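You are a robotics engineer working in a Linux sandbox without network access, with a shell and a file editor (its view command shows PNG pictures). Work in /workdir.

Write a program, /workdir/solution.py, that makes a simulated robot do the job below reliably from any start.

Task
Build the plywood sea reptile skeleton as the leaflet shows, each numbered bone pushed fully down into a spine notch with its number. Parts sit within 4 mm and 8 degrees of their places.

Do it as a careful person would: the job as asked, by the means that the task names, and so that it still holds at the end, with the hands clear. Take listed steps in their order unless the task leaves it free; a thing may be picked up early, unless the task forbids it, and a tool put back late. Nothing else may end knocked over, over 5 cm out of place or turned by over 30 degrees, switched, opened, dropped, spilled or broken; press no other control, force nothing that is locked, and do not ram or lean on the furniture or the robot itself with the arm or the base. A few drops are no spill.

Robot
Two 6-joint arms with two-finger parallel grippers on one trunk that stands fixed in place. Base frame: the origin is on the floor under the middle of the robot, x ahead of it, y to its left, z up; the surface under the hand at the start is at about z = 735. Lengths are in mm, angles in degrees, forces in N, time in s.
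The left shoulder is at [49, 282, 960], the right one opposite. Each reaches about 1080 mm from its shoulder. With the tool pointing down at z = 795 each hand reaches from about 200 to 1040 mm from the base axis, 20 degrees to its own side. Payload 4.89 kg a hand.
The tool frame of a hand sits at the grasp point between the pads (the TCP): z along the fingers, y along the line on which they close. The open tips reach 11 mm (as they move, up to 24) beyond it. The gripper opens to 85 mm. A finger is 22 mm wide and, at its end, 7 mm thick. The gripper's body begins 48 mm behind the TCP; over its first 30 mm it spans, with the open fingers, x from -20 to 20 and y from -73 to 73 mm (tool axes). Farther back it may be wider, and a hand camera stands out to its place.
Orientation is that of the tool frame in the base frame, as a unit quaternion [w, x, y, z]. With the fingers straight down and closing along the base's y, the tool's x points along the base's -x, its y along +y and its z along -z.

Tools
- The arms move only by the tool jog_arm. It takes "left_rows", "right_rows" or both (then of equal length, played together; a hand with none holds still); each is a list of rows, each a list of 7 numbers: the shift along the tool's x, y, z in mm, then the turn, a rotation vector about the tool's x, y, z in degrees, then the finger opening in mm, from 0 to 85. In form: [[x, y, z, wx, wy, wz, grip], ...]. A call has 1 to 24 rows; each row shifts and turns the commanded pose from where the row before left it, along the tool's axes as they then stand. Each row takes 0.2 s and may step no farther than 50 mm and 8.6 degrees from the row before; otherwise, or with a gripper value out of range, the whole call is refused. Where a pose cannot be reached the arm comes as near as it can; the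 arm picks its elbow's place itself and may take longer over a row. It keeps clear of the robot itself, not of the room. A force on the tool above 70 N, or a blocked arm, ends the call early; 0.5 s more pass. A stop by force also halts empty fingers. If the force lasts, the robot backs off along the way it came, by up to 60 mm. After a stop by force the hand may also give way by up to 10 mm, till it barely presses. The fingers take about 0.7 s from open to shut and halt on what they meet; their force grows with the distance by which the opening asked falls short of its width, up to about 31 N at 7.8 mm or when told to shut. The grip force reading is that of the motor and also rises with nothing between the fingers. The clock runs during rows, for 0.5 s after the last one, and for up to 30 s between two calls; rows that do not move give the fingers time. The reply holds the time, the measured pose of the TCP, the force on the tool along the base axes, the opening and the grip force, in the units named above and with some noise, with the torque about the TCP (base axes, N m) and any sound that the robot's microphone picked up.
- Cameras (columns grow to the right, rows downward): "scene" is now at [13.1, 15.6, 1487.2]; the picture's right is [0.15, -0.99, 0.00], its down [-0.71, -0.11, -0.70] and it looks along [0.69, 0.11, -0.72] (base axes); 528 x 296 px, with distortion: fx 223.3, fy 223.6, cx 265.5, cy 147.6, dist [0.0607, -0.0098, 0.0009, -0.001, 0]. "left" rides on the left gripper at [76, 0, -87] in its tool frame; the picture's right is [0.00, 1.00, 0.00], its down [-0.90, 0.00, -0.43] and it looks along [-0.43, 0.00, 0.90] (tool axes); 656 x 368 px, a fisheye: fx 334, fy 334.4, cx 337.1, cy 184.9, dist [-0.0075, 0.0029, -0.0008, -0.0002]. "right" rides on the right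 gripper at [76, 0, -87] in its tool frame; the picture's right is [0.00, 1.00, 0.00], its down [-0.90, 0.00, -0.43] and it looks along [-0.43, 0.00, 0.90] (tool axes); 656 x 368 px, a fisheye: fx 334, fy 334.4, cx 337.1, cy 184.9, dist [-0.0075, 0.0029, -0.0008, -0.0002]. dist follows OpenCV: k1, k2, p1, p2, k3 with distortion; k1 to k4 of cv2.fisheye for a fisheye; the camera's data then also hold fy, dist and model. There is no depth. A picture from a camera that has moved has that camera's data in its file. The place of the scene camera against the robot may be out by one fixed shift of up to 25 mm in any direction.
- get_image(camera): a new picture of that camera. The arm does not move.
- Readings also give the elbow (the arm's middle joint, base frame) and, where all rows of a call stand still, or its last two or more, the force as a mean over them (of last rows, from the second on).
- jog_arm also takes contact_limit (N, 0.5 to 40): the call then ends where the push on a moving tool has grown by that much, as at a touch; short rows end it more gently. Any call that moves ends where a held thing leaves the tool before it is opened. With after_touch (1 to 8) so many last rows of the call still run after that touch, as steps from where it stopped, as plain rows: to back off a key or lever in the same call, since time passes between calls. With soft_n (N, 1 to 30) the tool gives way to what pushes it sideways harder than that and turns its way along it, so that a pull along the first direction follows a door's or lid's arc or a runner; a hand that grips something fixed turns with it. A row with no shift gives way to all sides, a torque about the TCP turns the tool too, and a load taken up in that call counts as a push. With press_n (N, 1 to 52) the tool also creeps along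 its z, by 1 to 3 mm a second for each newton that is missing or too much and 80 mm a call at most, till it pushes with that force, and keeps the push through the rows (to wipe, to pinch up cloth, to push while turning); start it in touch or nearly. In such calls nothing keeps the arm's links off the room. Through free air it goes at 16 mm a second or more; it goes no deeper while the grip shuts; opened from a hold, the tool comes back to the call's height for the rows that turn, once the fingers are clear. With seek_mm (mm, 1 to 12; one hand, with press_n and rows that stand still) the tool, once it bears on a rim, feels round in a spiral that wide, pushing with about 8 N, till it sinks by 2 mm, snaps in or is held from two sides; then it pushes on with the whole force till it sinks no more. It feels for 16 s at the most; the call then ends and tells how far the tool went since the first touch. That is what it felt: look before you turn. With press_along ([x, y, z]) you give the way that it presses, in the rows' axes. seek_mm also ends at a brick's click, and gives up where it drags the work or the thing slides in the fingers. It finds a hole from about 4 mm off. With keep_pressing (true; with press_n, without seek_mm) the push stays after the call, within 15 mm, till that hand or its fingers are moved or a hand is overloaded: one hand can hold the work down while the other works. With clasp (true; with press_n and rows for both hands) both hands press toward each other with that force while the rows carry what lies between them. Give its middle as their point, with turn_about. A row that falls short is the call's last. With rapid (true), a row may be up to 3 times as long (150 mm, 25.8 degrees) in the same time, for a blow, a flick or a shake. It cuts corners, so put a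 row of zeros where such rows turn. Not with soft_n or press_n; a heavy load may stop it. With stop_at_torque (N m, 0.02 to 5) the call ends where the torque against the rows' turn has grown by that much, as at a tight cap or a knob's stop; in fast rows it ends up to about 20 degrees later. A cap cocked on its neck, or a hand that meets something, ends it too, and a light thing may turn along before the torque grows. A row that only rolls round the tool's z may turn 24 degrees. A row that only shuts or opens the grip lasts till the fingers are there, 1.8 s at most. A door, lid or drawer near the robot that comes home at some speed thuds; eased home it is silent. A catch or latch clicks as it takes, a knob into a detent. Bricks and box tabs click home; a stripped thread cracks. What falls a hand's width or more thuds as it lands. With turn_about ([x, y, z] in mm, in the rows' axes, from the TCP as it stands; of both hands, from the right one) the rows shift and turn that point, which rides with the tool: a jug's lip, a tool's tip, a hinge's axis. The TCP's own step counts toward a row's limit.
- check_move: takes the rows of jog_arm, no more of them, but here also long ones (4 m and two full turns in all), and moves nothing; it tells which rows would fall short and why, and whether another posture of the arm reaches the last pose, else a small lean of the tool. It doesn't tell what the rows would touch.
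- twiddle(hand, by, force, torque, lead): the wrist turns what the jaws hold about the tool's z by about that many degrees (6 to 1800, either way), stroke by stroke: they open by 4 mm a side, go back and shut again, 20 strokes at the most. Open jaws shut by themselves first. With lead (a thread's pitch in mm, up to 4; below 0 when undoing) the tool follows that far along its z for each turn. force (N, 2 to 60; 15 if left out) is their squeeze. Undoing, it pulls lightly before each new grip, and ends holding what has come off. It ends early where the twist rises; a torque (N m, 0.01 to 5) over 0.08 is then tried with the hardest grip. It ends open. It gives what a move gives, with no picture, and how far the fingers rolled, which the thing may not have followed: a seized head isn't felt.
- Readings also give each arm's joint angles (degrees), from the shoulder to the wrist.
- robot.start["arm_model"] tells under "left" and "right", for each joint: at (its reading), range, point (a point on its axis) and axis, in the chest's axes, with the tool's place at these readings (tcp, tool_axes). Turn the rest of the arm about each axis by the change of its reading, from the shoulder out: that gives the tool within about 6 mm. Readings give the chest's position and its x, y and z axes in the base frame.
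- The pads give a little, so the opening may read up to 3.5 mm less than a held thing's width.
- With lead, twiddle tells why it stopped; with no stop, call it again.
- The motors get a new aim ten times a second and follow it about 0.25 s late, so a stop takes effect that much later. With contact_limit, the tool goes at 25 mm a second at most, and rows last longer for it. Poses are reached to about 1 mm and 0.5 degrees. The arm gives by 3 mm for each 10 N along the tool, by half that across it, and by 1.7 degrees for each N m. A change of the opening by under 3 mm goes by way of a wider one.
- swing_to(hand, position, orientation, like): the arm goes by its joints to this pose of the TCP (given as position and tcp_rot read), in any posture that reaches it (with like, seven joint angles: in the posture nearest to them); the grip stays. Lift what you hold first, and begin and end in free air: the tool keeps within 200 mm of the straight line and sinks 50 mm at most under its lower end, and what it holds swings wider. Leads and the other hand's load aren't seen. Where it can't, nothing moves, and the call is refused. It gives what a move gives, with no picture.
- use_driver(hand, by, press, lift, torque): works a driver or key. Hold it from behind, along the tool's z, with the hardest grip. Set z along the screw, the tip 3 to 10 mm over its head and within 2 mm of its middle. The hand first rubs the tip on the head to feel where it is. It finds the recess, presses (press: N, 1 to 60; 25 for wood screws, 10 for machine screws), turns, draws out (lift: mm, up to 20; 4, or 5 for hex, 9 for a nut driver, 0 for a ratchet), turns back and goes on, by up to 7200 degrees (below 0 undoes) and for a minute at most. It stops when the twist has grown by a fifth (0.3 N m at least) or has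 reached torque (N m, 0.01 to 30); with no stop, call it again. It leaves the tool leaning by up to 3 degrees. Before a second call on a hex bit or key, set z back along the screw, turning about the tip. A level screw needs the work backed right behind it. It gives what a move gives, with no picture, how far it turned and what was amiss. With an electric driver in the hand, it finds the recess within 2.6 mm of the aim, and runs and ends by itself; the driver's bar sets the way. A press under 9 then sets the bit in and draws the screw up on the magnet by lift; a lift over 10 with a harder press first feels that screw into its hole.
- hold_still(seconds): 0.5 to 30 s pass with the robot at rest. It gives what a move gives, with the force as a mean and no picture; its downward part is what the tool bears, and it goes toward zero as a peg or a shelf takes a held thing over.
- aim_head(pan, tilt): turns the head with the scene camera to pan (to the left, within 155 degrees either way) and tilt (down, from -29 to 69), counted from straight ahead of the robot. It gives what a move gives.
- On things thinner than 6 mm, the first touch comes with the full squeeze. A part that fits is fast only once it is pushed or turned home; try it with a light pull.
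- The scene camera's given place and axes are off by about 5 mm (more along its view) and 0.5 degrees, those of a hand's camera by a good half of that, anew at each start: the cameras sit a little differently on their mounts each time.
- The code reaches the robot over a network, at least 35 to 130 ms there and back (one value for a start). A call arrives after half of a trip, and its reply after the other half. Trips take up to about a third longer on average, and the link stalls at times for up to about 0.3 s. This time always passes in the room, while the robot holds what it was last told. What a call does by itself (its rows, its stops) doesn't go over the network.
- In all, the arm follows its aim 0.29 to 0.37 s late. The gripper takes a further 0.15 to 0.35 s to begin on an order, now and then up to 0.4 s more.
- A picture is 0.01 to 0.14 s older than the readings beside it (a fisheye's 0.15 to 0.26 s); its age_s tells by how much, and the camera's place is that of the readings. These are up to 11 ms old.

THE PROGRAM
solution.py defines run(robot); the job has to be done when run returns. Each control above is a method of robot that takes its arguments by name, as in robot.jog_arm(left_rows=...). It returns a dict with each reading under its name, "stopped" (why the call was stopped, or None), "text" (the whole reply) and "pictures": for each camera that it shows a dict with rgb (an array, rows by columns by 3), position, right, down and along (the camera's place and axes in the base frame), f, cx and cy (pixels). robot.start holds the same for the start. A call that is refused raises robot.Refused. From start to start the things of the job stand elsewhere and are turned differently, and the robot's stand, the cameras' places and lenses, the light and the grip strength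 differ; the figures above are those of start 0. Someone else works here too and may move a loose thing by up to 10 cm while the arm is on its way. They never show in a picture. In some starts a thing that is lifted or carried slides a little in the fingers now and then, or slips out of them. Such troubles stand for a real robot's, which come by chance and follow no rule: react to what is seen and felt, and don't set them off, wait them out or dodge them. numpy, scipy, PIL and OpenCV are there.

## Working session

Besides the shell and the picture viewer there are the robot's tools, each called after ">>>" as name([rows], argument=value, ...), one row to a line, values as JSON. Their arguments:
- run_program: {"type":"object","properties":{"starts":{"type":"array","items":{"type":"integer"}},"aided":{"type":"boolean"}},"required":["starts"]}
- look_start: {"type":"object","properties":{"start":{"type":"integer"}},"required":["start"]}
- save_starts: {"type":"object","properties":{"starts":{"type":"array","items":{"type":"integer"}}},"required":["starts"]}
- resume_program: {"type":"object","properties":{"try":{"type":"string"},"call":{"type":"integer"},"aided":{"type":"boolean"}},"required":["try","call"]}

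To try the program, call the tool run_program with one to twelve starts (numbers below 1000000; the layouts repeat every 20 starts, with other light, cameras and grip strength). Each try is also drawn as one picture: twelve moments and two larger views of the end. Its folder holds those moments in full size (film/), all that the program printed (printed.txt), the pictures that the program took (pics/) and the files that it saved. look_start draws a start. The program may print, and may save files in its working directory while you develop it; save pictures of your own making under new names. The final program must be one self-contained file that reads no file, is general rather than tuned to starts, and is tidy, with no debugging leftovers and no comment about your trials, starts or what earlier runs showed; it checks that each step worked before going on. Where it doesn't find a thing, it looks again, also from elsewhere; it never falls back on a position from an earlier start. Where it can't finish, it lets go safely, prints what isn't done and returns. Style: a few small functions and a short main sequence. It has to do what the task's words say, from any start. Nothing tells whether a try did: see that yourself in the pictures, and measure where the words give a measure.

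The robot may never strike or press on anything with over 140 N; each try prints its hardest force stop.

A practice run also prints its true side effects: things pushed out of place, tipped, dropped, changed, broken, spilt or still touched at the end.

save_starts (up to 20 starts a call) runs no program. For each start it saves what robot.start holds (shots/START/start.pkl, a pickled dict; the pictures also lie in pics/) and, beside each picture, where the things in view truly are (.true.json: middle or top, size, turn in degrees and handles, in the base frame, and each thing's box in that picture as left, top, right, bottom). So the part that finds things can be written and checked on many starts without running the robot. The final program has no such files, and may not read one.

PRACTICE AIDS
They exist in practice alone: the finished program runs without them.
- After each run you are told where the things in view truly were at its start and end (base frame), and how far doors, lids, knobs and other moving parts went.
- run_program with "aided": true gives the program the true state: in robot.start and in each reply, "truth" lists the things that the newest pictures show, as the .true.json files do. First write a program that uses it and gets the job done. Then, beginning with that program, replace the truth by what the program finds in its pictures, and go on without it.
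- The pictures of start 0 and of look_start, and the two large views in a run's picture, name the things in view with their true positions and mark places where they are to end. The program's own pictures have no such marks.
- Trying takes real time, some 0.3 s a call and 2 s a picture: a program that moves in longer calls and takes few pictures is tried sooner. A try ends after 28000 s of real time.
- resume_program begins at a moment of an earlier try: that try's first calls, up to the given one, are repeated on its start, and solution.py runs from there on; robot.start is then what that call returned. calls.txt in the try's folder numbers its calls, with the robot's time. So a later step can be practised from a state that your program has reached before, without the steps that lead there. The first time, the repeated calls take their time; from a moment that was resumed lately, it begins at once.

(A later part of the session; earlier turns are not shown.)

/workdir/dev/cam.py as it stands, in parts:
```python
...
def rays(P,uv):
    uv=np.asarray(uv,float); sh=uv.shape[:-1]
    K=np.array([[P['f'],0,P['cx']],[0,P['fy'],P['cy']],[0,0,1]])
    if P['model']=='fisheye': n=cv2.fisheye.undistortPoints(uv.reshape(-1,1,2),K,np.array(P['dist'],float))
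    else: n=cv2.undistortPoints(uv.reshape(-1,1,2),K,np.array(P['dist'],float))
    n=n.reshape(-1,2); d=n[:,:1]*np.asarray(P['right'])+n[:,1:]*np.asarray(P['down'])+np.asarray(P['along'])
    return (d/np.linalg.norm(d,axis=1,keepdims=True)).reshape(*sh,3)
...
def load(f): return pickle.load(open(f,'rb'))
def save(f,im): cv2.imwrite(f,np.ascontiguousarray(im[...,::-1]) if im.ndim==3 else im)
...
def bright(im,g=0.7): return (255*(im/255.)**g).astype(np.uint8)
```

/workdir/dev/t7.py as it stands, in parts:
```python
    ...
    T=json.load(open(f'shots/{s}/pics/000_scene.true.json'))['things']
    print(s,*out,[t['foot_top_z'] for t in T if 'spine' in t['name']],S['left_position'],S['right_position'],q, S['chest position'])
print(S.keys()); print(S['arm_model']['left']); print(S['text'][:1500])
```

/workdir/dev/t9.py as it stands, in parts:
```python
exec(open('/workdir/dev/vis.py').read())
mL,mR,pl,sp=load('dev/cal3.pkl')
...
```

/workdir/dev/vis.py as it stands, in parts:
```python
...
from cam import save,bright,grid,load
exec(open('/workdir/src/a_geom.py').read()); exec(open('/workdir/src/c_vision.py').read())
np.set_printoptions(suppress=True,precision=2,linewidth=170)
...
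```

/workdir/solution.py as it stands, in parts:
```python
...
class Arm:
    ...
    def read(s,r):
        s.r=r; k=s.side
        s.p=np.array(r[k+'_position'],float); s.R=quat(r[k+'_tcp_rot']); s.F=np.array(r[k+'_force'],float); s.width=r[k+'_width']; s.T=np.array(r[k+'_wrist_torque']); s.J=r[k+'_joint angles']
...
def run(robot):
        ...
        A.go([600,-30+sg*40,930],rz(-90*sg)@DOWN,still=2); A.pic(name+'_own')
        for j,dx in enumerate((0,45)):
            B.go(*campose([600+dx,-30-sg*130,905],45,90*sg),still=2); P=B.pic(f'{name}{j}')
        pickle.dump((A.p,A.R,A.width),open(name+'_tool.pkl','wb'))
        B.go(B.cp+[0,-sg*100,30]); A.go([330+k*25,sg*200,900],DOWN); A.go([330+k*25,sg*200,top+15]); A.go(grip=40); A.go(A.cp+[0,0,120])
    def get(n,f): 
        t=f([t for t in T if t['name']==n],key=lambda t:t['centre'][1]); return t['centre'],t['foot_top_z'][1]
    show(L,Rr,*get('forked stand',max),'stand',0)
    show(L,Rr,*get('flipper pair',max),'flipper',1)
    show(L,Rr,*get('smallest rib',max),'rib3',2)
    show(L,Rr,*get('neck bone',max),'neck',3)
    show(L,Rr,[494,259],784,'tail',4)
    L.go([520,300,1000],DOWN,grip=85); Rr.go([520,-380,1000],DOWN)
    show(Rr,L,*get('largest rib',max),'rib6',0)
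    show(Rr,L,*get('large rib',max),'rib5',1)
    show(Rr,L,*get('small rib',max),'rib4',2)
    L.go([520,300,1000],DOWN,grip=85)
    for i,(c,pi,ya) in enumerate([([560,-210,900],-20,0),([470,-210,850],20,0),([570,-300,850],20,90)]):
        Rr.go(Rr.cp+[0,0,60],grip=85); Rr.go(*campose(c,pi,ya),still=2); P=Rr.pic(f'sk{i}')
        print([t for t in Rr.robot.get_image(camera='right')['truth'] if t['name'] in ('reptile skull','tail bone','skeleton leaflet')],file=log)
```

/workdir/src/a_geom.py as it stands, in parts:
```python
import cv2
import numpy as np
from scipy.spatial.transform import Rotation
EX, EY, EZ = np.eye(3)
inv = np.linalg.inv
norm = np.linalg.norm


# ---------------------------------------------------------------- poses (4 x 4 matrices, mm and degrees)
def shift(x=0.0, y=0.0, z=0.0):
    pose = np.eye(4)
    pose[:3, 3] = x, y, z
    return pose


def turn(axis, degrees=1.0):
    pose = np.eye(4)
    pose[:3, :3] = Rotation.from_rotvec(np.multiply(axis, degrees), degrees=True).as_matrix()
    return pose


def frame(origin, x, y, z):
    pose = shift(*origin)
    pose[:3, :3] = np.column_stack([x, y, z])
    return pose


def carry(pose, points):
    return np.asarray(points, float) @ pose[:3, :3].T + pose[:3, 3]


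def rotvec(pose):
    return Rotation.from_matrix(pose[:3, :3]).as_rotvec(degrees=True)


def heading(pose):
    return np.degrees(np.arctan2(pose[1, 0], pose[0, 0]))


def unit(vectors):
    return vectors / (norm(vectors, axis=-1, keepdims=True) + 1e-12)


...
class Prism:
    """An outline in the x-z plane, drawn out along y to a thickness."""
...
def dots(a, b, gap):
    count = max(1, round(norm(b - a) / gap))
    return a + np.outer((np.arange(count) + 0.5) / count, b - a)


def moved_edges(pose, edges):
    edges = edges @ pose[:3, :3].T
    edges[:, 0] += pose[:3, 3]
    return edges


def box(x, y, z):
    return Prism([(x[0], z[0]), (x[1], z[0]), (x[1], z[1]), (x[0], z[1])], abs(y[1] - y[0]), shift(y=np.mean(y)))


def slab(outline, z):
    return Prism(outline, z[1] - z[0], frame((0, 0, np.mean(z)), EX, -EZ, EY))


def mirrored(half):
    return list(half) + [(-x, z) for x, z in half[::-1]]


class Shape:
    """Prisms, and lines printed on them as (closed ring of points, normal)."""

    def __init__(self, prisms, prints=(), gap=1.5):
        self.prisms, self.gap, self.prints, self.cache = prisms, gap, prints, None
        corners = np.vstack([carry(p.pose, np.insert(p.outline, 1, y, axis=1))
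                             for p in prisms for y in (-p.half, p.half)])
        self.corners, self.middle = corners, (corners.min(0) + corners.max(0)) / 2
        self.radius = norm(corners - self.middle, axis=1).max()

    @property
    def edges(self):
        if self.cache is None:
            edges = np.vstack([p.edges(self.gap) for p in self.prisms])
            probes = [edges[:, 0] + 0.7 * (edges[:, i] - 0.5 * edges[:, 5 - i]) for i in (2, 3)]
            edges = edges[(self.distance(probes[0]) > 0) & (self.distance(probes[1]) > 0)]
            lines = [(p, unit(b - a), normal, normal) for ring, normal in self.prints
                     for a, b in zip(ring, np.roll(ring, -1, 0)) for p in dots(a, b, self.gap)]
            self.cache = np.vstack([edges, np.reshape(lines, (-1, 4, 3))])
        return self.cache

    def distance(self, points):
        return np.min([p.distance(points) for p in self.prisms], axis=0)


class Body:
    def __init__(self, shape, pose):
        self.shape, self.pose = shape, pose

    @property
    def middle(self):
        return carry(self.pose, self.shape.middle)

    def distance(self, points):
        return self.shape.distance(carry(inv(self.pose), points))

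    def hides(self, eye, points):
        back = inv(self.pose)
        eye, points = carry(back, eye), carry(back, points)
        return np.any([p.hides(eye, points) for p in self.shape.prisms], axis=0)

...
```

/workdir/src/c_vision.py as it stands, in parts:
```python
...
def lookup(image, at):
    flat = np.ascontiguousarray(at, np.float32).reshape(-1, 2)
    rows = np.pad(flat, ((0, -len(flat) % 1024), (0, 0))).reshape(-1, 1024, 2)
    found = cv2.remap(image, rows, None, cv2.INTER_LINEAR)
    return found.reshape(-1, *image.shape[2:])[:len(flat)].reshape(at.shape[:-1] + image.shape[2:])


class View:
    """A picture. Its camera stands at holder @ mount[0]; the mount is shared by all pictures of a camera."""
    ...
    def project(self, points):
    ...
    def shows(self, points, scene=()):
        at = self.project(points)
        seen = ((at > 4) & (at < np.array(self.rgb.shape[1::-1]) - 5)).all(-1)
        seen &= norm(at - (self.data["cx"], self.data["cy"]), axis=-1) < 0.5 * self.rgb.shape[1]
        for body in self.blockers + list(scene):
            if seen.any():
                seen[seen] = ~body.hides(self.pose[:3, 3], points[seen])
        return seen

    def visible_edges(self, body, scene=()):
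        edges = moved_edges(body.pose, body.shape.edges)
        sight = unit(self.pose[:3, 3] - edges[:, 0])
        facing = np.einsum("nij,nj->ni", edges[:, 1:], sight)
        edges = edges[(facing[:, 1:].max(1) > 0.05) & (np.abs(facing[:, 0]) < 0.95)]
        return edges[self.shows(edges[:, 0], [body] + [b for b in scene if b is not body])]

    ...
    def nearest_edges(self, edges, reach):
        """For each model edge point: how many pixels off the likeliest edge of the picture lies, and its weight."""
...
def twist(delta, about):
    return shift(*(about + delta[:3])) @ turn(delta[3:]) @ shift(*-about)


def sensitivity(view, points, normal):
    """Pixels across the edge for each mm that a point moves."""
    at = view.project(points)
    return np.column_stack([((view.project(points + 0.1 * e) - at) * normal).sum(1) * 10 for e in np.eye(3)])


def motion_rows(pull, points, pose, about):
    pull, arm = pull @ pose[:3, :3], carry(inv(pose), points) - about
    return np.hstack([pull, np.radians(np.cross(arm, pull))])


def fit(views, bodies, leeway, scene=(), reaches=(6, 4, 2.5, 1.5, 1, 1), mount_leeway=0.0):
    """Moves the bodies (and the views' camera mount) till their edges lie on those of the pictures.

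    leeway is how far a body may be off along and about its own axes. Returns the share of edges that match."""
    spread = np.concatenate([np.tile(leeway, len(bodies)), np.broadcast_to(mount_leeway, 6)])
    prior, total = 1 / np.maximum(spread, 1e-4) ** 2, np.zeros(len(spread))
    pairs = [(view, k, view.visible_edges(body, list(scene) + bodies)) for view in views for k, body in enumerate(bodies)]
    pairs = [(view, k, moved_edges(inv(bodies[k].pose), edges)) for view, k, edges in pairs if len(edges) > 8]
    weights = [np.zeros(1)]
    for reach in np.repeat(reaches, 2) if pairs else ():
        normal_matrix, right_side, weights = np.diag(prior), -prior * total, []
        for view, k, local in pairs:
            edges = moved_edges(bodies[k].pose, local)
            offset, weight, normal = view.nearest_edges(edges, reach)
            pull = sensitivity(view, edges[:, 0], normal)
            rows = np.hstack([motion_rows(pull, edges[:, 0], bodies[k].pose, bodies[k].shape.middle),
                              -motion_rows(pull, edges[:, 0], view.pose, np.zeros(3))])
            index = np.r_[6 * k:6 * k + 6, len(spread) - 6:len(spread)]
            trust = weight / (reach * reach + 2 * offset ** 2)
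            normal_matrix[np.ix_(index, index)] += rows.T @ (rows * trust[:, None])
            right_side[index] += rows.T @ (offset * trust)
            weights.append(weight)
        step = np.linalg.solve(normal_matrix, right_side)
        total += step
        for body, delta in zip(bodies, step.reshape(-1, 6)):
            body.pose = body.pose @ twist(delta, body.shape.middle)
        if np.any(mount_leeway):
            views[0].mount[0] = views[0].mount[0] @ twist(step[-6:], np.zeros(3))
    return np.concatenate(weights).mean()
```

View /workdir/v/a.png

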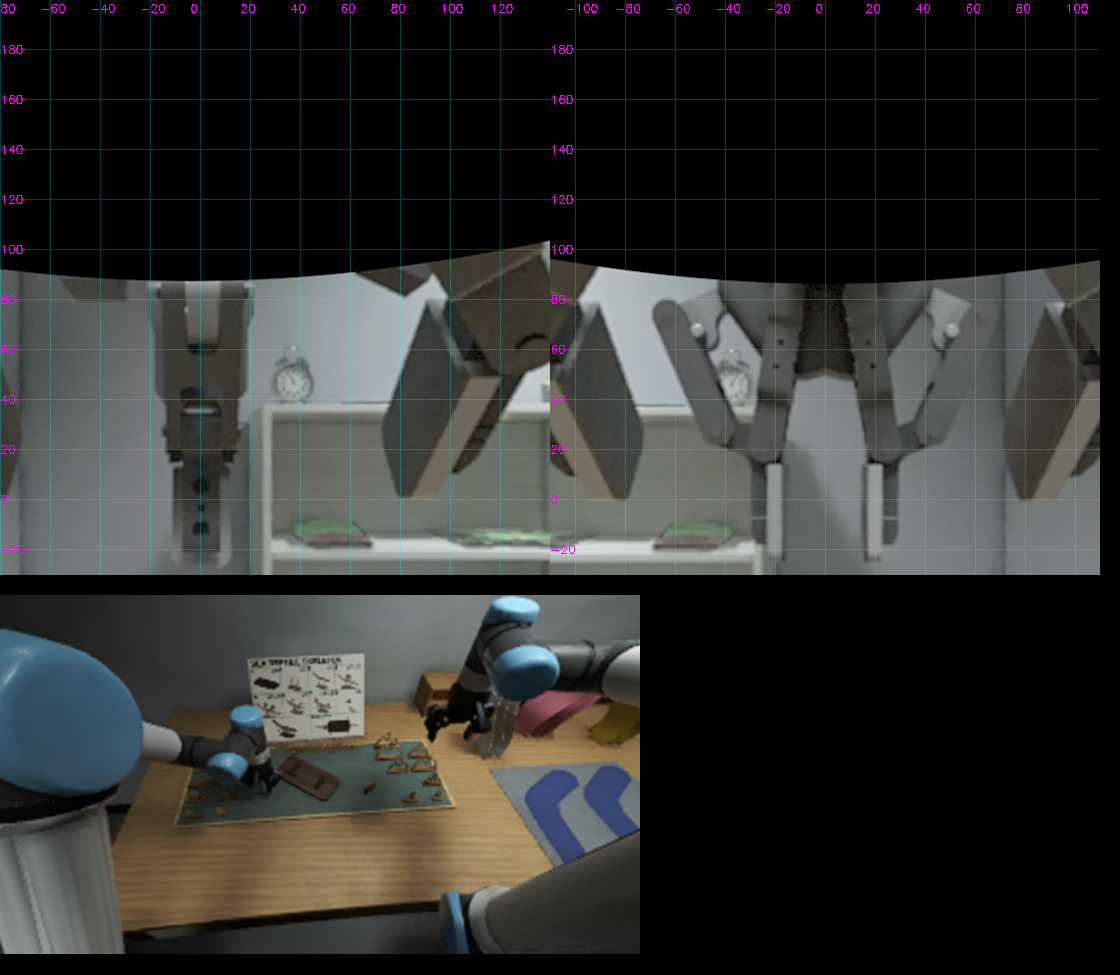

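```bash
cd /workdir && df -h . | tail -1 && ls runs/008_start3/pics | head -5 && head -5 runs/008_start3/calls.txt | cut -c1-200 && du -sh runs && python3 - <<'E'
import re
s=open('/workdir/src/a_geom.py').read()
head=s[:s.index('class Shape:')]
head=head.replace("import cv2\n","from functools import lru_cache\n\nimport cv2\n")
head=head.replace("norm = np.linalg.norm\n","norm = np.linalg.norm\nFAR = 25.0\n")
tail='''class Shape:
    """Prisms, and lines printed on them as (closed ring of points, normal)."""

    def __init__(self, prisms, prints=(), gap=1.5):
        self.prisms = prisms
        edges = np.vstack([p.edges(gap) for p in prisms])
        probes = [edges[:, 0] + 0.7 * (edges[:, i] - 0.5 * edges[:, 5 - i]) for i in (2, 3)]
        edges = edges[(self.distance(probes[0]) > 0) & (self.distance(probes[1]) > 0)]
        lines = [(p, unit(b - a), normal, normal) for ring, normal in prints
                 for a, b in zip(ring, np.roll(ring, -1, 0)) for p in dots(a, b, gap)]
        self.edges = np.vstack([edges, np.reshape(lines, (-1, 4, 3))])
        self.points = edges[::2 if gap < 2 else 1, 0]
        self.low, self.high = self.points.min(0), self.points.max(0)
        self.middle, self.radius = (self.low + self.high) / 2, norm(self.high - self.low) / 2

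    def distance(self, points):
        return np.min([p.distance(points) for p in self.prisms], axis=0)


class Body:
    """A shape at a pose. It moves along with the parent that it sits on."""

    def __init__(self, shape, pose, parent=None):
        self.shape, self.local, self.parent = shape, pose, parent

    @property
    def pose(self):
        return self.parent.pose @ self.local if self.parent else self.local

    @pose.setter
    def pose(self, pose):
        self.local = inv(self.parent.pose) @ pose if self.parent else pose

    @property
    def middle(self):
        return carry(self.pose, self.shape.middle)

    def attach(self, parent):
        self.parent, self.pose = parent, self.pose

    def sits_on(self, other):
        return self is other or bool(self.parent) and self.parent.sits_on(other)

    def distance(self, points):
        """How far these points lie outside the body, up to FAR."""
        local = carry(inv(self.pose), points)
        near = ((local > self.shape.low - FAR) & (local < self.shape.high + FAR)).all(1)
        found = np.full(len(local), FAR)
        if near.any():
            found[near] = np.minimum(self.shape.distance(local[near]), FAR)
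        return found

    def gap(self, other):
        if norm(self.middle - other.middle) > self.shape.radius + other.shape.radius + FAR:
            return FAR
        return min(a.distance(carry(b.pose, b.shape.points)).min() for a, b in ((self, other), (other, self)))

    def hides(self, eye, points):
        back = inv(self.pose)
        eye, points = carry(back, eye), carry(back, points)
        return np.any([p.hides(eye, points) for p in self.shape.prisms], axis=0)


def tip_reach(opening):
    return np.interp(opening, [0, 22, 40, 60, 85], [24, 24, 22.4, 18.8, 10.7])


@lru_cache(None)
def hand_shape(opening):
    """The gripper, its camera and its wrist in the tool frame."""
    h, tip = opening / 2, tip_reach(opening)
    across = frame((0, 0, 0), EY, -EX, EZ)
    prisms = [box((-20, 20), (-42, 42), (-80, -48)), box((-42, 42), (-45, 45), (-290, -80)),
              box((42, 100), (-25, 25), (-135, -90))]
    for s in (1, -1):
        prisms += [Prism([(s * y, z) for y, z in outline], width, across) for width, outline in (
            (22, [(h, tip), (h + 7, tip), (h + 7, tip - 38), (h, tip - 38)]),
            (15, [(h + 7, tip - 5), (h + 12, tip - 5), (h + 13.5, tip - 40), (h + 7, tip - 40)]),
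            (30, [(h + 1, tip - 38), (h + 14, tip - 39), (h + 31, tip - 46), (66 + h / 6, -68), (66, -92), (8, -92)]),
            (39, [(h + 1, tip - 62), (h + 18, tip - 62), (28, -85), (6, -85)]))]
    return Shape(prisms, gap=5)
'''
open('/workdir/src/a_geom.py','w').write(head+tail)
E
cat > src/b_kit.py <<'E'


# ---------------------------------------------------------------- the kit (x across a part, y through it, z up)

DOWN = frame((0, 0, 0), -EX, EY, -EZ)
ACROSS = turn(EZ, 90)
FLIP = turn(EZ, 180)


class Kind:
    """A kind of part: its shape, the tool's pose for building it in, the width held so, and how deep it plugs in."""

    def __init__(self, name, shape, grip, span, depth, seat=0.0):
        self.name, self.shape, self.grip, self.span, self.depth, self.seat = name, shape, grip, span, depth, seat


def plate(outline):
    return Shape([Prism(outline, 4)])


def edge_grip(top, overlap):
    return shift(z=top + 24 - overlap) @ ACROSS @ DOWN


def bone(name, top, flank):
    """A tab on top, a flank on each side, and between them a slot that ends 28 mm under the top."""
    half = [(4, top), (7, top - 3), (7, top - 16), *flank, (3.7, flank[-1][1]), (2.2, flank[-1][1] + 2), (2.2, top - 28)]
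    return Kind(name, plate(mirrored(half)), edge_grip(top, 13), 14, top - 28 - flank[-1][1] + 9, top - 28)


def oval(x, y, z, wide, high):
    around = np.linspace(0, 2 * np.pi, 14, endpoint=False)
    return np.column_stack([x + wide * np.cos(around), np.full(14, y), z + high * np.sin(around)]), np.sign(y) * EY


def plinth_shape():
    corners = ((90, 35), (-90, 35), (-90, -35), (90, -35))
    rim = [(x + 20 * np.cos(a), y + 20 * np.sin(a))
           for k, (x, y) in enumerate(corners) for a in np.radians(np.linspace(0, 90, 7) + 90 * k)]
    walls = [wall for x in SOCKETS for s in (1, -1) for wall in (
        box((x + s * 4.25, x + s * 9), (-22.2, 22.2), (13, 25)), box((x - 9, x + 9), (s * 22.2, s * 28), (13, 25)))]
    return Shape([slab(rim, (0, 13))] + walls, gap=2)


def spine_outline():
    outline = [(208, 66), (208, 87), (206, 89), (194, 89), (192, 86.5), (192, 74)]
    for _, x, floor, slope in NOTCHES:
        fore, aft = floor + 9 + slope, floor + 9 - slope
        outline += [(x + 3.7, fore), (x + 2.2, fore - 2), (x + 2.2, floor), (x - 2.2, floor), (x - 2.2, aft - 2), (x - 3.7, aft)]
    return outline + [(-160, 26.6), (-190.4, 17.9), (-194.3, 12.7), (-142.7, 3.2), (-99.3, 0), (83.7, 0), (203, 60.4)]


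SOCKETS = (-55, 55)
NOTCHES = [  # number, place along the spine, height of the floor, rise of the rim
    (1, 164.3, 56, 1.4), (1, 140.3, 45.4, 1.4), (1, 116.3, 35, 1.6), (2, 90, 27, 0.6), (3, 66, 24.2, 0), (4, 44, 25.2, 0),
    (5, 22, 26.2, 0), (6, 0, 27, 0), (5, -22, 26, 0), (4, -44, 24.9, 0), (3, -66, 23.8, 0.2), (2, -90, 22, 0.4),
    (7, -118, 19.8, 0.3), (7, -144, 18.3, 0.2)]
BONES = {
    1: bone("neck bone", 43, [(12, 19), (22, 13), (23, 5.7), (16, 0)]),
    2: bone("flipper pair", 68, [(20, 47), (36, 38), (60, 31), (78, 16.4), (86, 0), (74, 0), (62, 2.3), (44, 12.4), (30, 27),
                                 (12, 30), (9, 25)]),
    3: bone("rib 3", 62, [(10.5, 43.2), (21.7, 33.5), (27.7, 23), (30, 10), (25, 0), (19, 0), (22, 10), (18.6, 23), (11.6, 31.1),
                          (9, 32.6), (9, 19)]),
    4: bone("rib 4", 71, [(13.5, 50.8), (26.5, 41), (34.1, 28.2), (37, 13), (32, 0), (26, 0), (29, 13), (24.5, 29.8),
                          (14.6, 39.8), (9, 41.3), (9, 28)]),
    5: bone("rib 5", 80, [(18.7, 57.8), (32, 47.5), (40.6, 33.2), (44, 16), (39, 0), (33, 0), (36, 15.6), (30.5, 35.6),
                          (18.2, 47.9), (9, 50.2), (9, 37)]),
    6: bone("rib 6", 89, [(22.3, 65.7), (36.9, 54.4), (47.2, 37.9), (51, 18.8), (46, 0), (40, 0), (43, 18.4), (36.6, 41.2),
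                          (21.1, 56.5), (9, 58.1), (9, 46)]),
    7: bone("tail bone", 40, [(14, 12), (14, 0)])}
STAND = Kind("stand", plate(mirrored([(2.2, 94), (2.2, 101), (3.7, 103), (11, 103), (11, 45), (20, 22.3), (20, 1.6), (18.5, 0)])),
             edge_grip(103, 26), 22, 12)
SPINE = Kind("spine", plate(spine_outline()), shift(x=11, z=38) @ DOWN, 4, 9)
SKULL = Kind("skull", Shape([Prism([(-12, 0), (-15.5, 12), (-9, 25), (13, 26), (28, 17), (47, 12), (49, 5), (42, 0)], 12)],
                            [oval(x, y, 17, 5.5, high) for x, high in ((-0.5, 3), (16.5, 4.7)) for y in (-6, 6)]),
             shift(x=2, z=30) @ DOWN, 12, 12)
PLINTH = Kind("plinth", plinth_shape(), shift(x=55, z=38) @ ACROSS @ DOWN, 18, 0)

FELT = np.array([(-276, -432, 0), (26, -432, 0), (26, 424, 0), (-276, 424, 0)], float)
TRAY = Shape([box((-285, 35), (-442, 434), (-9, 0))], [(FELT, EZ)], gap=4)
TABLE = Shape([box((-900, 500), (-1100, 1100), (-60, -9))], gap=60)
LEAFLET = Shape([Prism([(62, -9), (190, 290), (330, 290), (330, -9)], 480)], gap=10)
RACK = [  # the holders of the tray: the part's kind and place
    (STAND, 0, 294.4), (STAND, 0, 379.4), (BONES[2], -65, 334.4), (BONES[2], -130, 334.4), (BONES[1], -190, 284.4),
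    (BONES[3], -190, 379.4), (BONES[7], -250, 294.4), (BONES[1], -250, 379.4), (BONES[5], 0, -285.6), (BONES[6], -60, -280.6),
    (BONES[4], -60, -390.6), (BONES[4], -125, -295.6), (BONES[5], -125, -390.6), (BONES[3], -190, -395.6),
    (BONES[1], -250, -305.6), (BONES[7], -250, -390.6), (SPINE, 0, -7)]


def rails(kind):
    """The pairs of rails that a part stands between, in the part's frame."""
    spans = ((-85, -55), (60, 90)) if kind is SPINE else ((kind.shape.low[0] - 3, kind.shape.high[0] + 3),)
    return Shape([box(span, (s * 2.6, s * 7.6), (0, 10)) for span in spans for s in (1, -1)], gap=2.5)
E
python3 - <<'E'
s=open('/workdir/src/c_vision.py').read()
s=s[:s.index('def fit(')]+'''def fit(views, group, leeway, scene=(), reaches=(6, 4, 2.5, 1.5, 1, 1), mount_leeway=0.0):
    """Moves the first body of a rigid group (and the camera's mount) till its edges lie on those of the pictures.

    leeway is how far it may be off along and about its own axes. Returns the share of its edges that match."""
    body, spread = group[0], np.concatenate([leeway, np.broadcast_to(mount_leeway, 6)])
    prior, total = 1 / np.maximum(spread, 1e-4) ** 2, np.zeros(12)
    pairs = [(view, np.vstack([view.visible_edges(member, [*scene, *group]) for member in group])) for view in views]
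    pairs = [(view, moved_edges(inv(body.pose), edges)) for view, edges in pairs if len(edges) > 8]
    weights = [np.zeros(1)]
    for reach in np.repeat(reaches, 2) if pairs else ():
        normal_matrix, right_side, weights = np.diag(prior), -prior * total, []
        for view, local in pairs:
            edges = moved_edges(body.pose, local)
            offset, weight, normal = view.nearest_edges(edges, reach)
            pull = sensitivity(view, edges[:, 0], normal)
            rows = np.hstack([motion_rows(pull, edges[:, 0], body.pose, body.shape.middle),
                              -motion_rows(pull, edges[:, 0], view.pose, np.zeros(3))])
            trust = weight / (reach * reach + 2 * offset ** 2)
            normal_matrix += rows.T @ (rows * trust[:, None])
            right_side += rows.T @ (offset * trust)
            weights.append(weight)
        step = np.linalg.solve(normal_matrix, right_side)
        total += step
        body.pose = body.pose @ twist(step[:6], body.shape.middle)
        if np.any(mount_leeway):
            views[0].mount[0] = views[0].mount[0] @ twist(step[6:], np.zeros(3))
    return np.concatenate(weights).mean()
'''
s=s.replace('''        for body in self.blockers + list(scene):
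            if seen.any():
                seen[seen] = ~body.hides(self.pose[:3, 3], points[seen])
        return seen
''','''        eye = self.pose[:3, 3]
        for body in dict.fromkeys([*self.blockers, *scene]):
            ray, middle = points - eye, body.middle - eye
            along = np.clip(ray @ middle / (ray * ray).sum(1), 0, 1)
            near = seen & (norm(along[:, None] * ray - middle, axis=1) < body.shape.radius + 3)
            if near.any():
                seen[near] = ~body.hides(eye, points[near])
        return seen
''').replace("[body] + [b for b in scene if b is not body])]","[body, *scene])]")
open('/workdir/src/c_vision.py','w').write(s)
E
cat > src/d_arm.py <<'E'


# ---------------------------------------------------------------- the hands

CAMERA = shift(76.3, 0, -86.6) @ turn(EY, -25.5) @ frame((0, 0, 0), EY, -EX, EZ)


class Trouble(Exception):
    """A step did not work out."""


def glide(start, end, stride=45.0):
    """The poses on the way from start to end. The wrist turns the way that keeps it off its stops."""
    a, b = (np.concatenate([pose[:3, 3], rotvec(pose @ DOWN.T)]) for pose in (start, end))
    count = int(np.ceil(max(norm((b - a)[:3]) / stride, norm((b - a)[3:]) / 8, 1)))
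    return [shift(*at[:3]) @ turn(at[3:]) @ DOWN for at in np.linspace(a, b, count + 1)[1:]]


def sight_pose(point, yaw, tilt, distance):
    """The tool's pose for looking at a point along this heading, tilted so far from straight down."""
    line = shift(*point) @ turn(EZ, yaw) @ turn(EY, -tilt) @ shift(z=distance)
    return line @ turn(EY, 15) @ DOWN @ shift(*-CAMERA[:3, 3])


class Hand(Body):
    def __init__(self, robot, side):
        super().__init__(None, np.eye(4))
        self.robot, self.side, self.sign = robot, side, 1 if side == "left" else -1
        self.mount, self.opening, self.other = [CAMERA], 85.0, None
        self.note(robot.start)

    def note(self, reply):
        w, *axis = reply[self.side + "_tcp_rot"]
        self.local = frame(reply[self.side + "_position"], *Rotation.from_quat([*axis, w]).as_matrix().T)
        self.width, self.force = reply[self.side + "_width"], np.array(reply[self.side + "_force"])
        self.shape = hand_shape(2 * round(np.clip(self.width, 0, 85) / 2))

    def rows(self, poses):
        steps = [inv(a) @ b for a, b in zip([self.pose] + poses, poses)]
        return [[*step[:3, 3].tolist(), *rotvec(step).tolist(), float(self.opening)] for step in steps]

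    def move(self, *waypoints, opening=None, stride=45.0, **options):
        """Goes straight from one waypoint to the next. Returns why it stopped early, if it did."""
        self.opening = self.opening if opening is None else opening
        poses = [pose for a, b in zip((self.pose,) + waypoints, waypoints) for pose in glide(a, b, stride)]
        rows = self.rows(poses)
        for first in range(0, len(rows), 24):
            reply = self.robot.jog_arm(**{self.side + "_rows": rows[first:first + 24]}, **options)
            self.note(reply)
            if reply["stopped"]:
                return reply["stopped"]
        return None

    def settle(self, pose):
        for _ in range(3):
            error = inv(self.pose) @ pose
            if norm(error[:3, 3]) < 0.3 and norm(rotvec(error)) < 0.2 or self.move(pose):
                break

    def set_opening(self, opening):
        self.opening = opening
        self.note(self.robot.jog_arm(**{self.side + "_rows": [[0, 0, 0, 0, 0, 0, float(opening)]]}))

    def look(self):
        picture = self.robot.get_image(camera=self.side)["pictures"][self.side]
        axes = np.column_stack([picture["right"], picture["down"], picture["along"]]) @ CAMERA[:3, :3].T
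        self.local = frame(self.pose[:3, 3], *Rotation.from_matrix(axes).as_matrix().T)
        return View(picture, self.pose, self.mount, [Body(hand.shape, hand.pose) for hand in (self, self.other)])
E
cat > dev/rec.py <<'E'


# ======================= dev only
import pickle as _pk, time as _time
np.set_printoptions(suppress=True, precision=2, linewidth=200)
_LOG = [None]
def log(*a):
    if _LOG[0] is None: _LOG[0] = open('log.txt', 'w')
    print(f'[{_REC.n:3d} {_REC.t:5.0f}]', *a, file=_LOG[0], flush=True)
def p6(M): return np.r_[M[:3, 3], rotvec(M)]
class _Rec:
    n = 0; t = 0; truth = None
    def bind(s, robot):
        s.robot, s.start, s.Refused, s.f = robot, robot.start, robot.Refused, open('replies.pkl', 'wb')
        s.keep('start', {}, robot.start); return s
    def keep(s, name, kw, r):
        s.t = r.get('time', s.t); s.truth = r.get('truth', s.truth)
        q = dict(r); q['pictures'] = {k: dict(P, rgb=cv2.imencode('.jpg', np.asarray(P['rgb']), [1, 97, cv2.IMWRITE_JPEG_SAMPLING_FACTOR, cv2.IMWRITE_JPEG_SAMPLING_FACTOR_444])[1]) for k, P in (r.get('pictures') or {}).items()}
        _pk.dump((name, kw, q), s.f); s.f.flush()
    def __getattr__(s, name):
        def call(*a, **kw):
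            r = getattr(s.robot, name)(*a, **kw); s.n += 1; s.keep(name, kw, r)
            if r.get('stopped') and 'as much as was asked' not in r['stopped']: log('STOP', r['stopped'][:150])
            return r
        return call
_REC = _Rec()
_run = run
def run(robot):
    try: _run(_REC.bind(robot))
    except Exception:
        import traceback; log(traceback.format_exc()); print(traceback.format_exc()[-600:])
E
cat > dev/e6.py <<'E'


def find_tray(views, level):
    cell = 5.0
    x, y = np.meshgrid(np.arange(100, 1200, cell), np.arange(-800, 800, cell), indexing="ij")
    points = np.column_stack([x.ravel(), y.ravel(), np.full(x.size, level)])
    votes = np.zeros(len(points))
    for view in views:
        r, g, b = lookup(view.rgb.astype(np.float32) + 8, view.project(points)).T
        votes += view.shows(points) * np.where((g > 1.04 * r) & (b < 1.2 * g), 1, -1)
    votes, best = np.sign(votes).reshape(x.shape).astype(np.float32), (-1, None)
    for yaw in np.arange(-30, 30.1, 1.0):
        stencil = np.zeros((201, 201), np.float32)
        for grow, value in ((40, -1), (0, 1)):
            ring = carry(turn(EZ, yaw), FELT + grow * np.sign(FELT) * (1, 1, 0) + (125, 0, 0))
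            cv2.fillPoly(stencil, [np.round((ring[:, 1::-1] / cell + 100) * 16).astype(np.int32)], value, shift=4)
        score = cv2.filter2D(votes, -1, stencil, borderType=cv2.BORDER_CONSTANT) / np.abs(stencil).sum()
        k = score.argmax()
        best = max(best, (score.flat[k], shift(*points[k]) @ turn(EZ, yaw) @ shift(x=125)), key=lambda pair: pair[0])
    return best

SURVEY=[(-130,330,0,15,300),(-70,330,0,45,280),(-130,330,60,35,280),(-130,250,-90,25,280),(-100,100,-45,40,280),(-100,100,0,0,280),(-330,100,-90,20,300),(-330,250,0,-5,300),(-330,150,50,25,300)]
def run(robot):
    L,R=Hand(robot,'left'),Hand(robot,'right'); L.other,R.other=R,L
    park=lambda h: h.move(shift(450,h.sign*430,1060)@DOWN)
    def over(h,p,z=1060,**k):
        up=h.pose.copy(); up[2,3]=max(z,up[2,3]); ab=p.copy(); ab[2,3]=max(z,p[2,3]); return h.move(up,ab,p,**k)
    V=[]
    for h in (L,R):
        h.move(sight_pose((640,h.sign*230,744),0,12,460)); V.append(h.look())
    sc,pose=find_tray(V,744); log('tray',sc,p6(pose))
    tray=Body(TRAY,pose); parts=[]; rl=[]
    for kind,x,y in RACK:
        b=Body(kind.shape,shift(x,y,0)@ACROSS,tray); b.kind=kind; parts.append(b); rl.append(Body(rails(kind),b.local,tray))
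    scene=[tray]+rl+parts
    log(fit(V,scene,[10,10,10,1,1,1]),p6(tray.pose))
    park(R); W=[]
    for h in (L,R):
        U=[]
        for x,y,yaw,tilt,d in SURVEY:
            h.move(sight_pose(carry(tray.pose,(x,h.sign*y,0)),h.sign*yaw,tilt,d)); U.append(h.look())
        log(h.side,fit(U,scene,[5,5,5,.5,.5,.5],mount_leeway=[3,3,3,.5,.5,.5]),p6(tray.pose),p6(inv(CAMERA)@h.mount[0])); W+=U
        park(h)
    t=[t for t in robot.start['truth'] if 'plinth' in t['name']][0]
    pl=Body(PLINTH.shape,shift(*t['centre'])@turn(EZ,t['yaw']%180)@shift(z=-12.5)); pl.kind=PLINTH
    log('plinth',fit(W,[pl],[5,5,5,4,4,3],scene),p6(pl.pose)); scene.append(pl)
    for kw in ([[0,0,0,0,0,0,85]],[[-900,0,0,0,0,0,85]],[[0,0,0,0,0,170,85],[0,0,0,0,0,40,85]],[[0,-800,0,0,0,0,85]]):
        r=robot.check_move(left_rows=kw); log({k:v for k,v in r.items() if k!='truth'})
    def best(h,p,yaw):
        return min((p,p@FLIP),key=lambda q:abs((heading(q@DOWN.T)-yaw+180)%360-180))
    def take(h,b,yaw,z=960,lift=30):
        g=inv(b.pose)@best(h,b.pose@b.kind.grip,yaw)
        over(h,b.pose@g@shift(z=-45),z,opening=b.kind.span+16); p=b.pose
        s=fit([h.look()],[b],[3,2,.5,1,1,1.5],scene); log('take',b.kind.name,round(s,2),p6(inv(p)@b.pose))
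        h.move(b.pose@g@shift(z=-28)); st=h.move(b.pose@g,contact_limit=8); h.set_opening(0); b.attach(h); b.local=inv(g)
        h.move(shift(z=lift)@h.pose,stride=20); log(' w',h.width,st,h.force)
    def rest(h): h.note(robot.hold_still(seconds=0.5)); return h.force
    def insert(h,b,parent,place,yaw,z=960,push=14):
        if abs((heading(parent.pose@place@inv(b.local)@DOWN.T)-yaw+180)%360-180)>90: place=place@FLIP
        goal=lambda up:parent.pose@shift(z=up)@place@inv(b.local)
        over(h,goal(b.kind.depth+12),z); h.settle(goal(b.kind.depth+12)); v=h.look(); p,q=pl.pose,b.pose
        s1=fit([v],[x for x in [pl]+scene[:-1] if x.sits_on(pl)],[2,2,.3,.1,.1,1],scene+[b]); s2=fit([v],[b],[.5,2,3,2,1,.7] if b.kind.span>12 else [2,.5,3,.5,1,.5],scene)
        log('insert',b.kind.name,round(s1,2),p6(inv(p)@pl.pose),round(s2,2),p6(inv(q)@b.pose))
        h.settle(goal(b.kind.depth+3)); f0=rest(h)
        st=h.move(goal(-4),contact_limit=2.5,stride=3); rem=lambda:p6(inv(parent.pose@place)@b.pose); log('  touch',rem(),bool(st))
        out=[]
        for i in range(16):
            h.move(shift(z=-1.2)@h.pose); f=h.force-f0; out.append(f'{rem()[2]:.1f}:{f[2]:.1f}')
            if abs(f[2])>push: break
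        log('  ',' '.join(out),f); h.look()
        h.move(shift(z=3+abs(f[2])*0.3)@h.pose); log('   pull',rem()[2].round(1),(h.force-f0).round(1))
        h.move(shift(z=-8)@h.pose,contact_limit=push,stride=2); log('   again',rem()[2].round(1))
        h.set_opening(b.kind.span+12); b.attach(parent); b.local=place; h.move(shift(z=35)@h.pose); v=h.look()
        s=fit([v],[b],[1,.3,4,1,2,1],scene); log('   seen',round(s,2),p6(inv(place)@b.local))
        if b.kind is not SPINE: b.local=place
    take(L,pl,-45,930,6); log('lift6',rest(L)); L.move(shift(z=25)@L.pose); log('lift31',rest(L),L.width); p=pl.pose
    log(fit([L.look()],[pl],[3,3,5,3,3,1],scene),p6(inv(p)@pl.pose))
    home=min((tray.pose@shift(-200,0,0)@turn(EZ,a) for a in (90,-90)),key=lambda q:abs(heading(q@inv(pl.local)@DOWN.T)+20))
    L.move(shift(z=35)@home@inv(pl.local)); L.move(shift(z=-3)@home@inv(pl.local),contact_limit=10); L.set_opening(34); pl.attach(None); pl.pose=tray.pose@shift(-200,0,0)@ACROSS
    L.move(shift(z=100)@L.pose); U=[]
    for yaw in (0,-90): L.move(sight_pose(pl.middle,yaw,25,230),opening=85); U.append(L.look())
    log('plinth',fit(U,[pl],[5,5,2,1,1,3],scene),p6(inv(tray.pose)@pl.pose))
    for b,x in zip(parts[:2],SOCKETS):
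        take(L,b,0,lift=115); insert(L,b,pl,shift(x,0,13)@ACROSS,-90,1000)
    sp=parts[-1]; take(L,sp,-90,900,100); insert(L,sp,pl,shift(z=107),-90,910)
    for yaw in (0,40): over(L,sight_pose(carry(sp.pose,(20,0,0)),yaw,50,260),980,opening=85); U.append(L.look())
    log('spine',fit(U[-2:],[sp],[3,1,3,2,1,.5],scene),p6(sp.local))
    free=list(NOTCHES); last=L
    for n in (5,6,3,4,2,7,1):
        for b in [b for b in parts if b.kind is BONES[n]]:
            h=L if b.local[1,3]>0 else R
            if h is not last: over(last,shift(450,last.sign*430,1060)@DOWN); last=h
            N=max([N for N in free if N[0]==n],key=lambda N:N[1]*h.sign); free.remove(N)
            take(h,b,0,980,100); insert(h,b,sp,shift(N[1],0,N[2]-b.kind.seat)@ACROSS,-90*h.sign,1040)
    if last is L: over(L,shift(450,430,1060)@DOWN)
    if abs(tray.pose[0,3]-746)<3 and abs(tray.pose[1,3]+34)<3:
        sk=Body(SKULL.shape,shift(530.8,-199.7,744)@turn(EZ,-50)@shift(14,5,0)); sk.kind=SKULL
        log('skull',fit(W,[sk],[4,4,1,1,1,4],scene),p6(sk.pose)); take(R,sk,0,1000,100)
        R.move(shift(450,-250,950)@DOWN); R.move(shift(430,-120,1000)@turn(EX,60)@turn(EZ,0)@DOWN); R.look(); log('tool',p6(R.pose),p6(sk.local))
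        c=sk.middle
        for yaw,tilt in ((-90,75),(-90,55),(-60,70)):
            L.move(sight_pose(c,yaw,tilt,190),opening=85); L.look()
    park(L)
E
cat > build.sh <<'E'
#!/bin/bash
cd /workdir; if [ "$1" = final ]; then cat src/*.py > solution.py; elif [ -n "$1" ]; then cat src/[a-d]*.py dev/$1.py dev/rec.py > solution.py; else cat src/*.py dev/trace.py dev/rec.py > solution.py; fi
python3 -c "import time;t=time.time();exec(open('solution.py').read());print('ok',round(time.time()-t,1))"
E
chmod +x build.sh; ./build.sh e6
```

```text
/dev/vda        252G  1.6G   80G   2% /
000_left.json
000_left.png
000_right.json
000_right.png
000_scene.json
1 1.3 s jog_arm
2 3.6 s jog_arm
3 3.7 s get_image
4 5.4 s jog_arm
5 5.5 s get_image
157M	runs
ok 3.7
```

```bash
cd /workdir && cat > dev/vis.py <<'E'
import sys,pickle,time,glob,json,os; sys.path.insert(0,'/workdir/dev')
from cam import save,bright,grid,load
for f_ in sorted(glob.glob('/workdir/src/*.py')): exec(compile(open(f_).read(),f_,'exec'))
np.set_printoptions(suppress=True,precision=2,linewidth=190)
def p6(M): return np.r_[M[:3, 3], rotvec(M)]
def replies(run):
    f=open(f'/workdir/runs/{run}/replies.pkl','rb'); out=[]
    while True:
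        try: n,kw,r=pickle.load(f)
        except EOFError: return out
        for P in r['pictures'].values(): P['rgb']=cv2.imdecode(P['rgb'],1)
        out.append((n,kw,r))
class Fake:
    def __init__(s,start): s.start=start
    def get_image(s,camera): return s.r
def allviews(run,mounts=None):
    """{call number: view}"""
    Rp=replies(run); rb=Fake(Rp[0][2]); L,R=Hand(rb,'left'),Hand(rb,'right'); L.other,R.other=R,L; out={}
    for i,(n,kw,r) in enumerate(Rp):
        if 'left_position' in r: L.note(r); R.note(r)
        if n=='get_image' and kw['camera']!='scene':
            rb.r=r; h=L if kw['camera']=='left' else R; v=Hand.look(h); v.side=h.side; v.truth=r.get('truth'); out[i]=v
    return out,L,R
def overlay(v,bodies,scene=(),k=2,flip=True,crop=True,g=0.6):
    im=cv2.resize(bright(v.rgb,g),None,fx=k,fy=k,interpolation=cv2.INTER_CUBIC); A=[]
    for b in bodies:
        e=v.visible_edges(b,list(scene)+list(bodies))
        if len(e)==0: continue
        o,w,n=v.nearest_edges(e,1.0); at=(v.project(e[:,0])+0.5)*k-0.5; A.append(at)
        for p,ww in zip(at,w): cv2.circle(im,tuple(int(x) for x in np.round(p)),0 if k<3 else 1,(0,255,0) if ww>0.3 else (255,0,0),-1)
    if crop and A:
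        A=np.vstack(A); l=np.maximum(A.min(0)-15*k,0).astype(int); h=(A.max(0)+15*k).astype(int); im=im[l[1]:h[1],l[0]:h[0]]
    return im[::-1,::-1] if flip else im
def sheet(ims,out='/workdir/v/a.png',W=1600):
    rows=[];cur=[];w=0
    for im in ims:
        im=im[:,:W]
        if w+im.shape[1]>W and cur: rows.append(cur);cur=[];w=0
        cur.append(im);w+=im.shape[1]
    rows.append(cur); out_=[]
    for r in rows:
        H=max(i.shape[0] for i in r); x=np.hstack([np.pad(i,((0,H-i.shape[0]),(0,0),(0,0))) for i in r]); out_.append(np.pad(x,((0,0),(0,W-x.shape[1]),(0,0))))
    save(out,np.vstack(out_))
def rect(v,o,a,b,ar,br,res):
    u=np.arange(ar[0],ar[1],res); w=np.arange(br[0],br[1],res)
    X=np.asarray(o,float)+u[None,:,None]*np.asarray(a,float)+w[:,None,None]*np.asarray(b,float)
    m=v.project(X).astype(np.float32)
    return cv2.remap(v.rgb,m[...,0],m[...,1],cv2.INTER_CUBIC)
def hit(v,uv,z):
    from cam import rays
    P=dict(v.data); M=v.pose; P.update(position=M[:3,3],right=M[:3,0],down=M[:3,1],along=M[:3,2]); d=rays(P,uv)
    return M[:3,3]+d*((z-M[2,3])/d[...,2])[...,None]
def raw(v,k=1,g=0.7): return cv2.resize(bright(v.rgb,g),None,fx=k,fy=k,interpolation=cv2.INTER_CUBIC if k>1 else cv2.INTER_AREA)[::-1,::-1]
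E
cat > dev/t10.py <<'E'
exec(open('/workdir/dev/vis.py').read())
s=open('dev/e6.py').read(); exec(s[:s.index('SURVEY')])
for st in (0,3,8,9,16):
    S=load(f'shots/{st}/start.pkl'); rb=Fake(S); rb.r=S; L,R=Hand(rb,'left'),Hand(rb,'right'); L.other,R.other=R,L
    V=[L.look(),R.look()]; t=time.time(); sc,pose=find_tray(V,744); t1=time.time()-t
    tray=Body(TRAY,pose); parts=[Body(k.shape,shift(x,y,0)@ACROSS,tray) for k,x,y in RACK]; rl=[Body(rails(k),b.local,tray) for b,(k,_,_) in zip(parts,RACK)]
    t=time.time(); print(st,sc,p6(pose),fit(V,[tray]+rl+parts,[10,10,10,1,1,1]),p6(tray.pose),t1,time.time()-t)
print(p6(CAMERA),CAMERA)
E
python3 dev/t10.py
```

```text
0 0.50870407 [850.  85. 744.   0.   0.   0.] 0.5860027485418106 [849.18  84.65 740.65  -0.45   1.47  -0.28] 3.1170501708984375 4.073920965194702
3 0.5600304 [740. -40. 744.   0.   0.   0.] 0.5827744054228999 [741.43 -34.88 744.16   0.12   0.31   0.15] 3.1361758708953857 3.6437606811523438
8 0.53827024 [900. 105. 744.   0.   0.   0.] 0.6342222233056285 [904.85 105.53 741.87   0.17  -0.1    0.24] 3.2460005283355713 3.372689723968506
9 0.4412914 [724.92 124.36 744.     0.     0.     2.  ] 0.6469457566876199 [724.27 126.76 741.89   0.31   0.06   2.27] 3.107612371444702 2.068554401397705
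16 0.6300638 [734.92  34.36 744.     0.     0.     2.  ] 0.5600863508021369 [733.24  39.37 744.81   0.25  -0.9    2.77] 3.2757647037506104 3.6004321575164795
[ 76.3    0.   -86.6  -20.   -20.    88.38] [[  0.    -0.9   -0.43  76.3 ]
 [  1.     0.     0.     0.  ]
 [  0.    -0.43   0.9  -86.6 ]
 [  0.     0.     0.     1.  ]]
```

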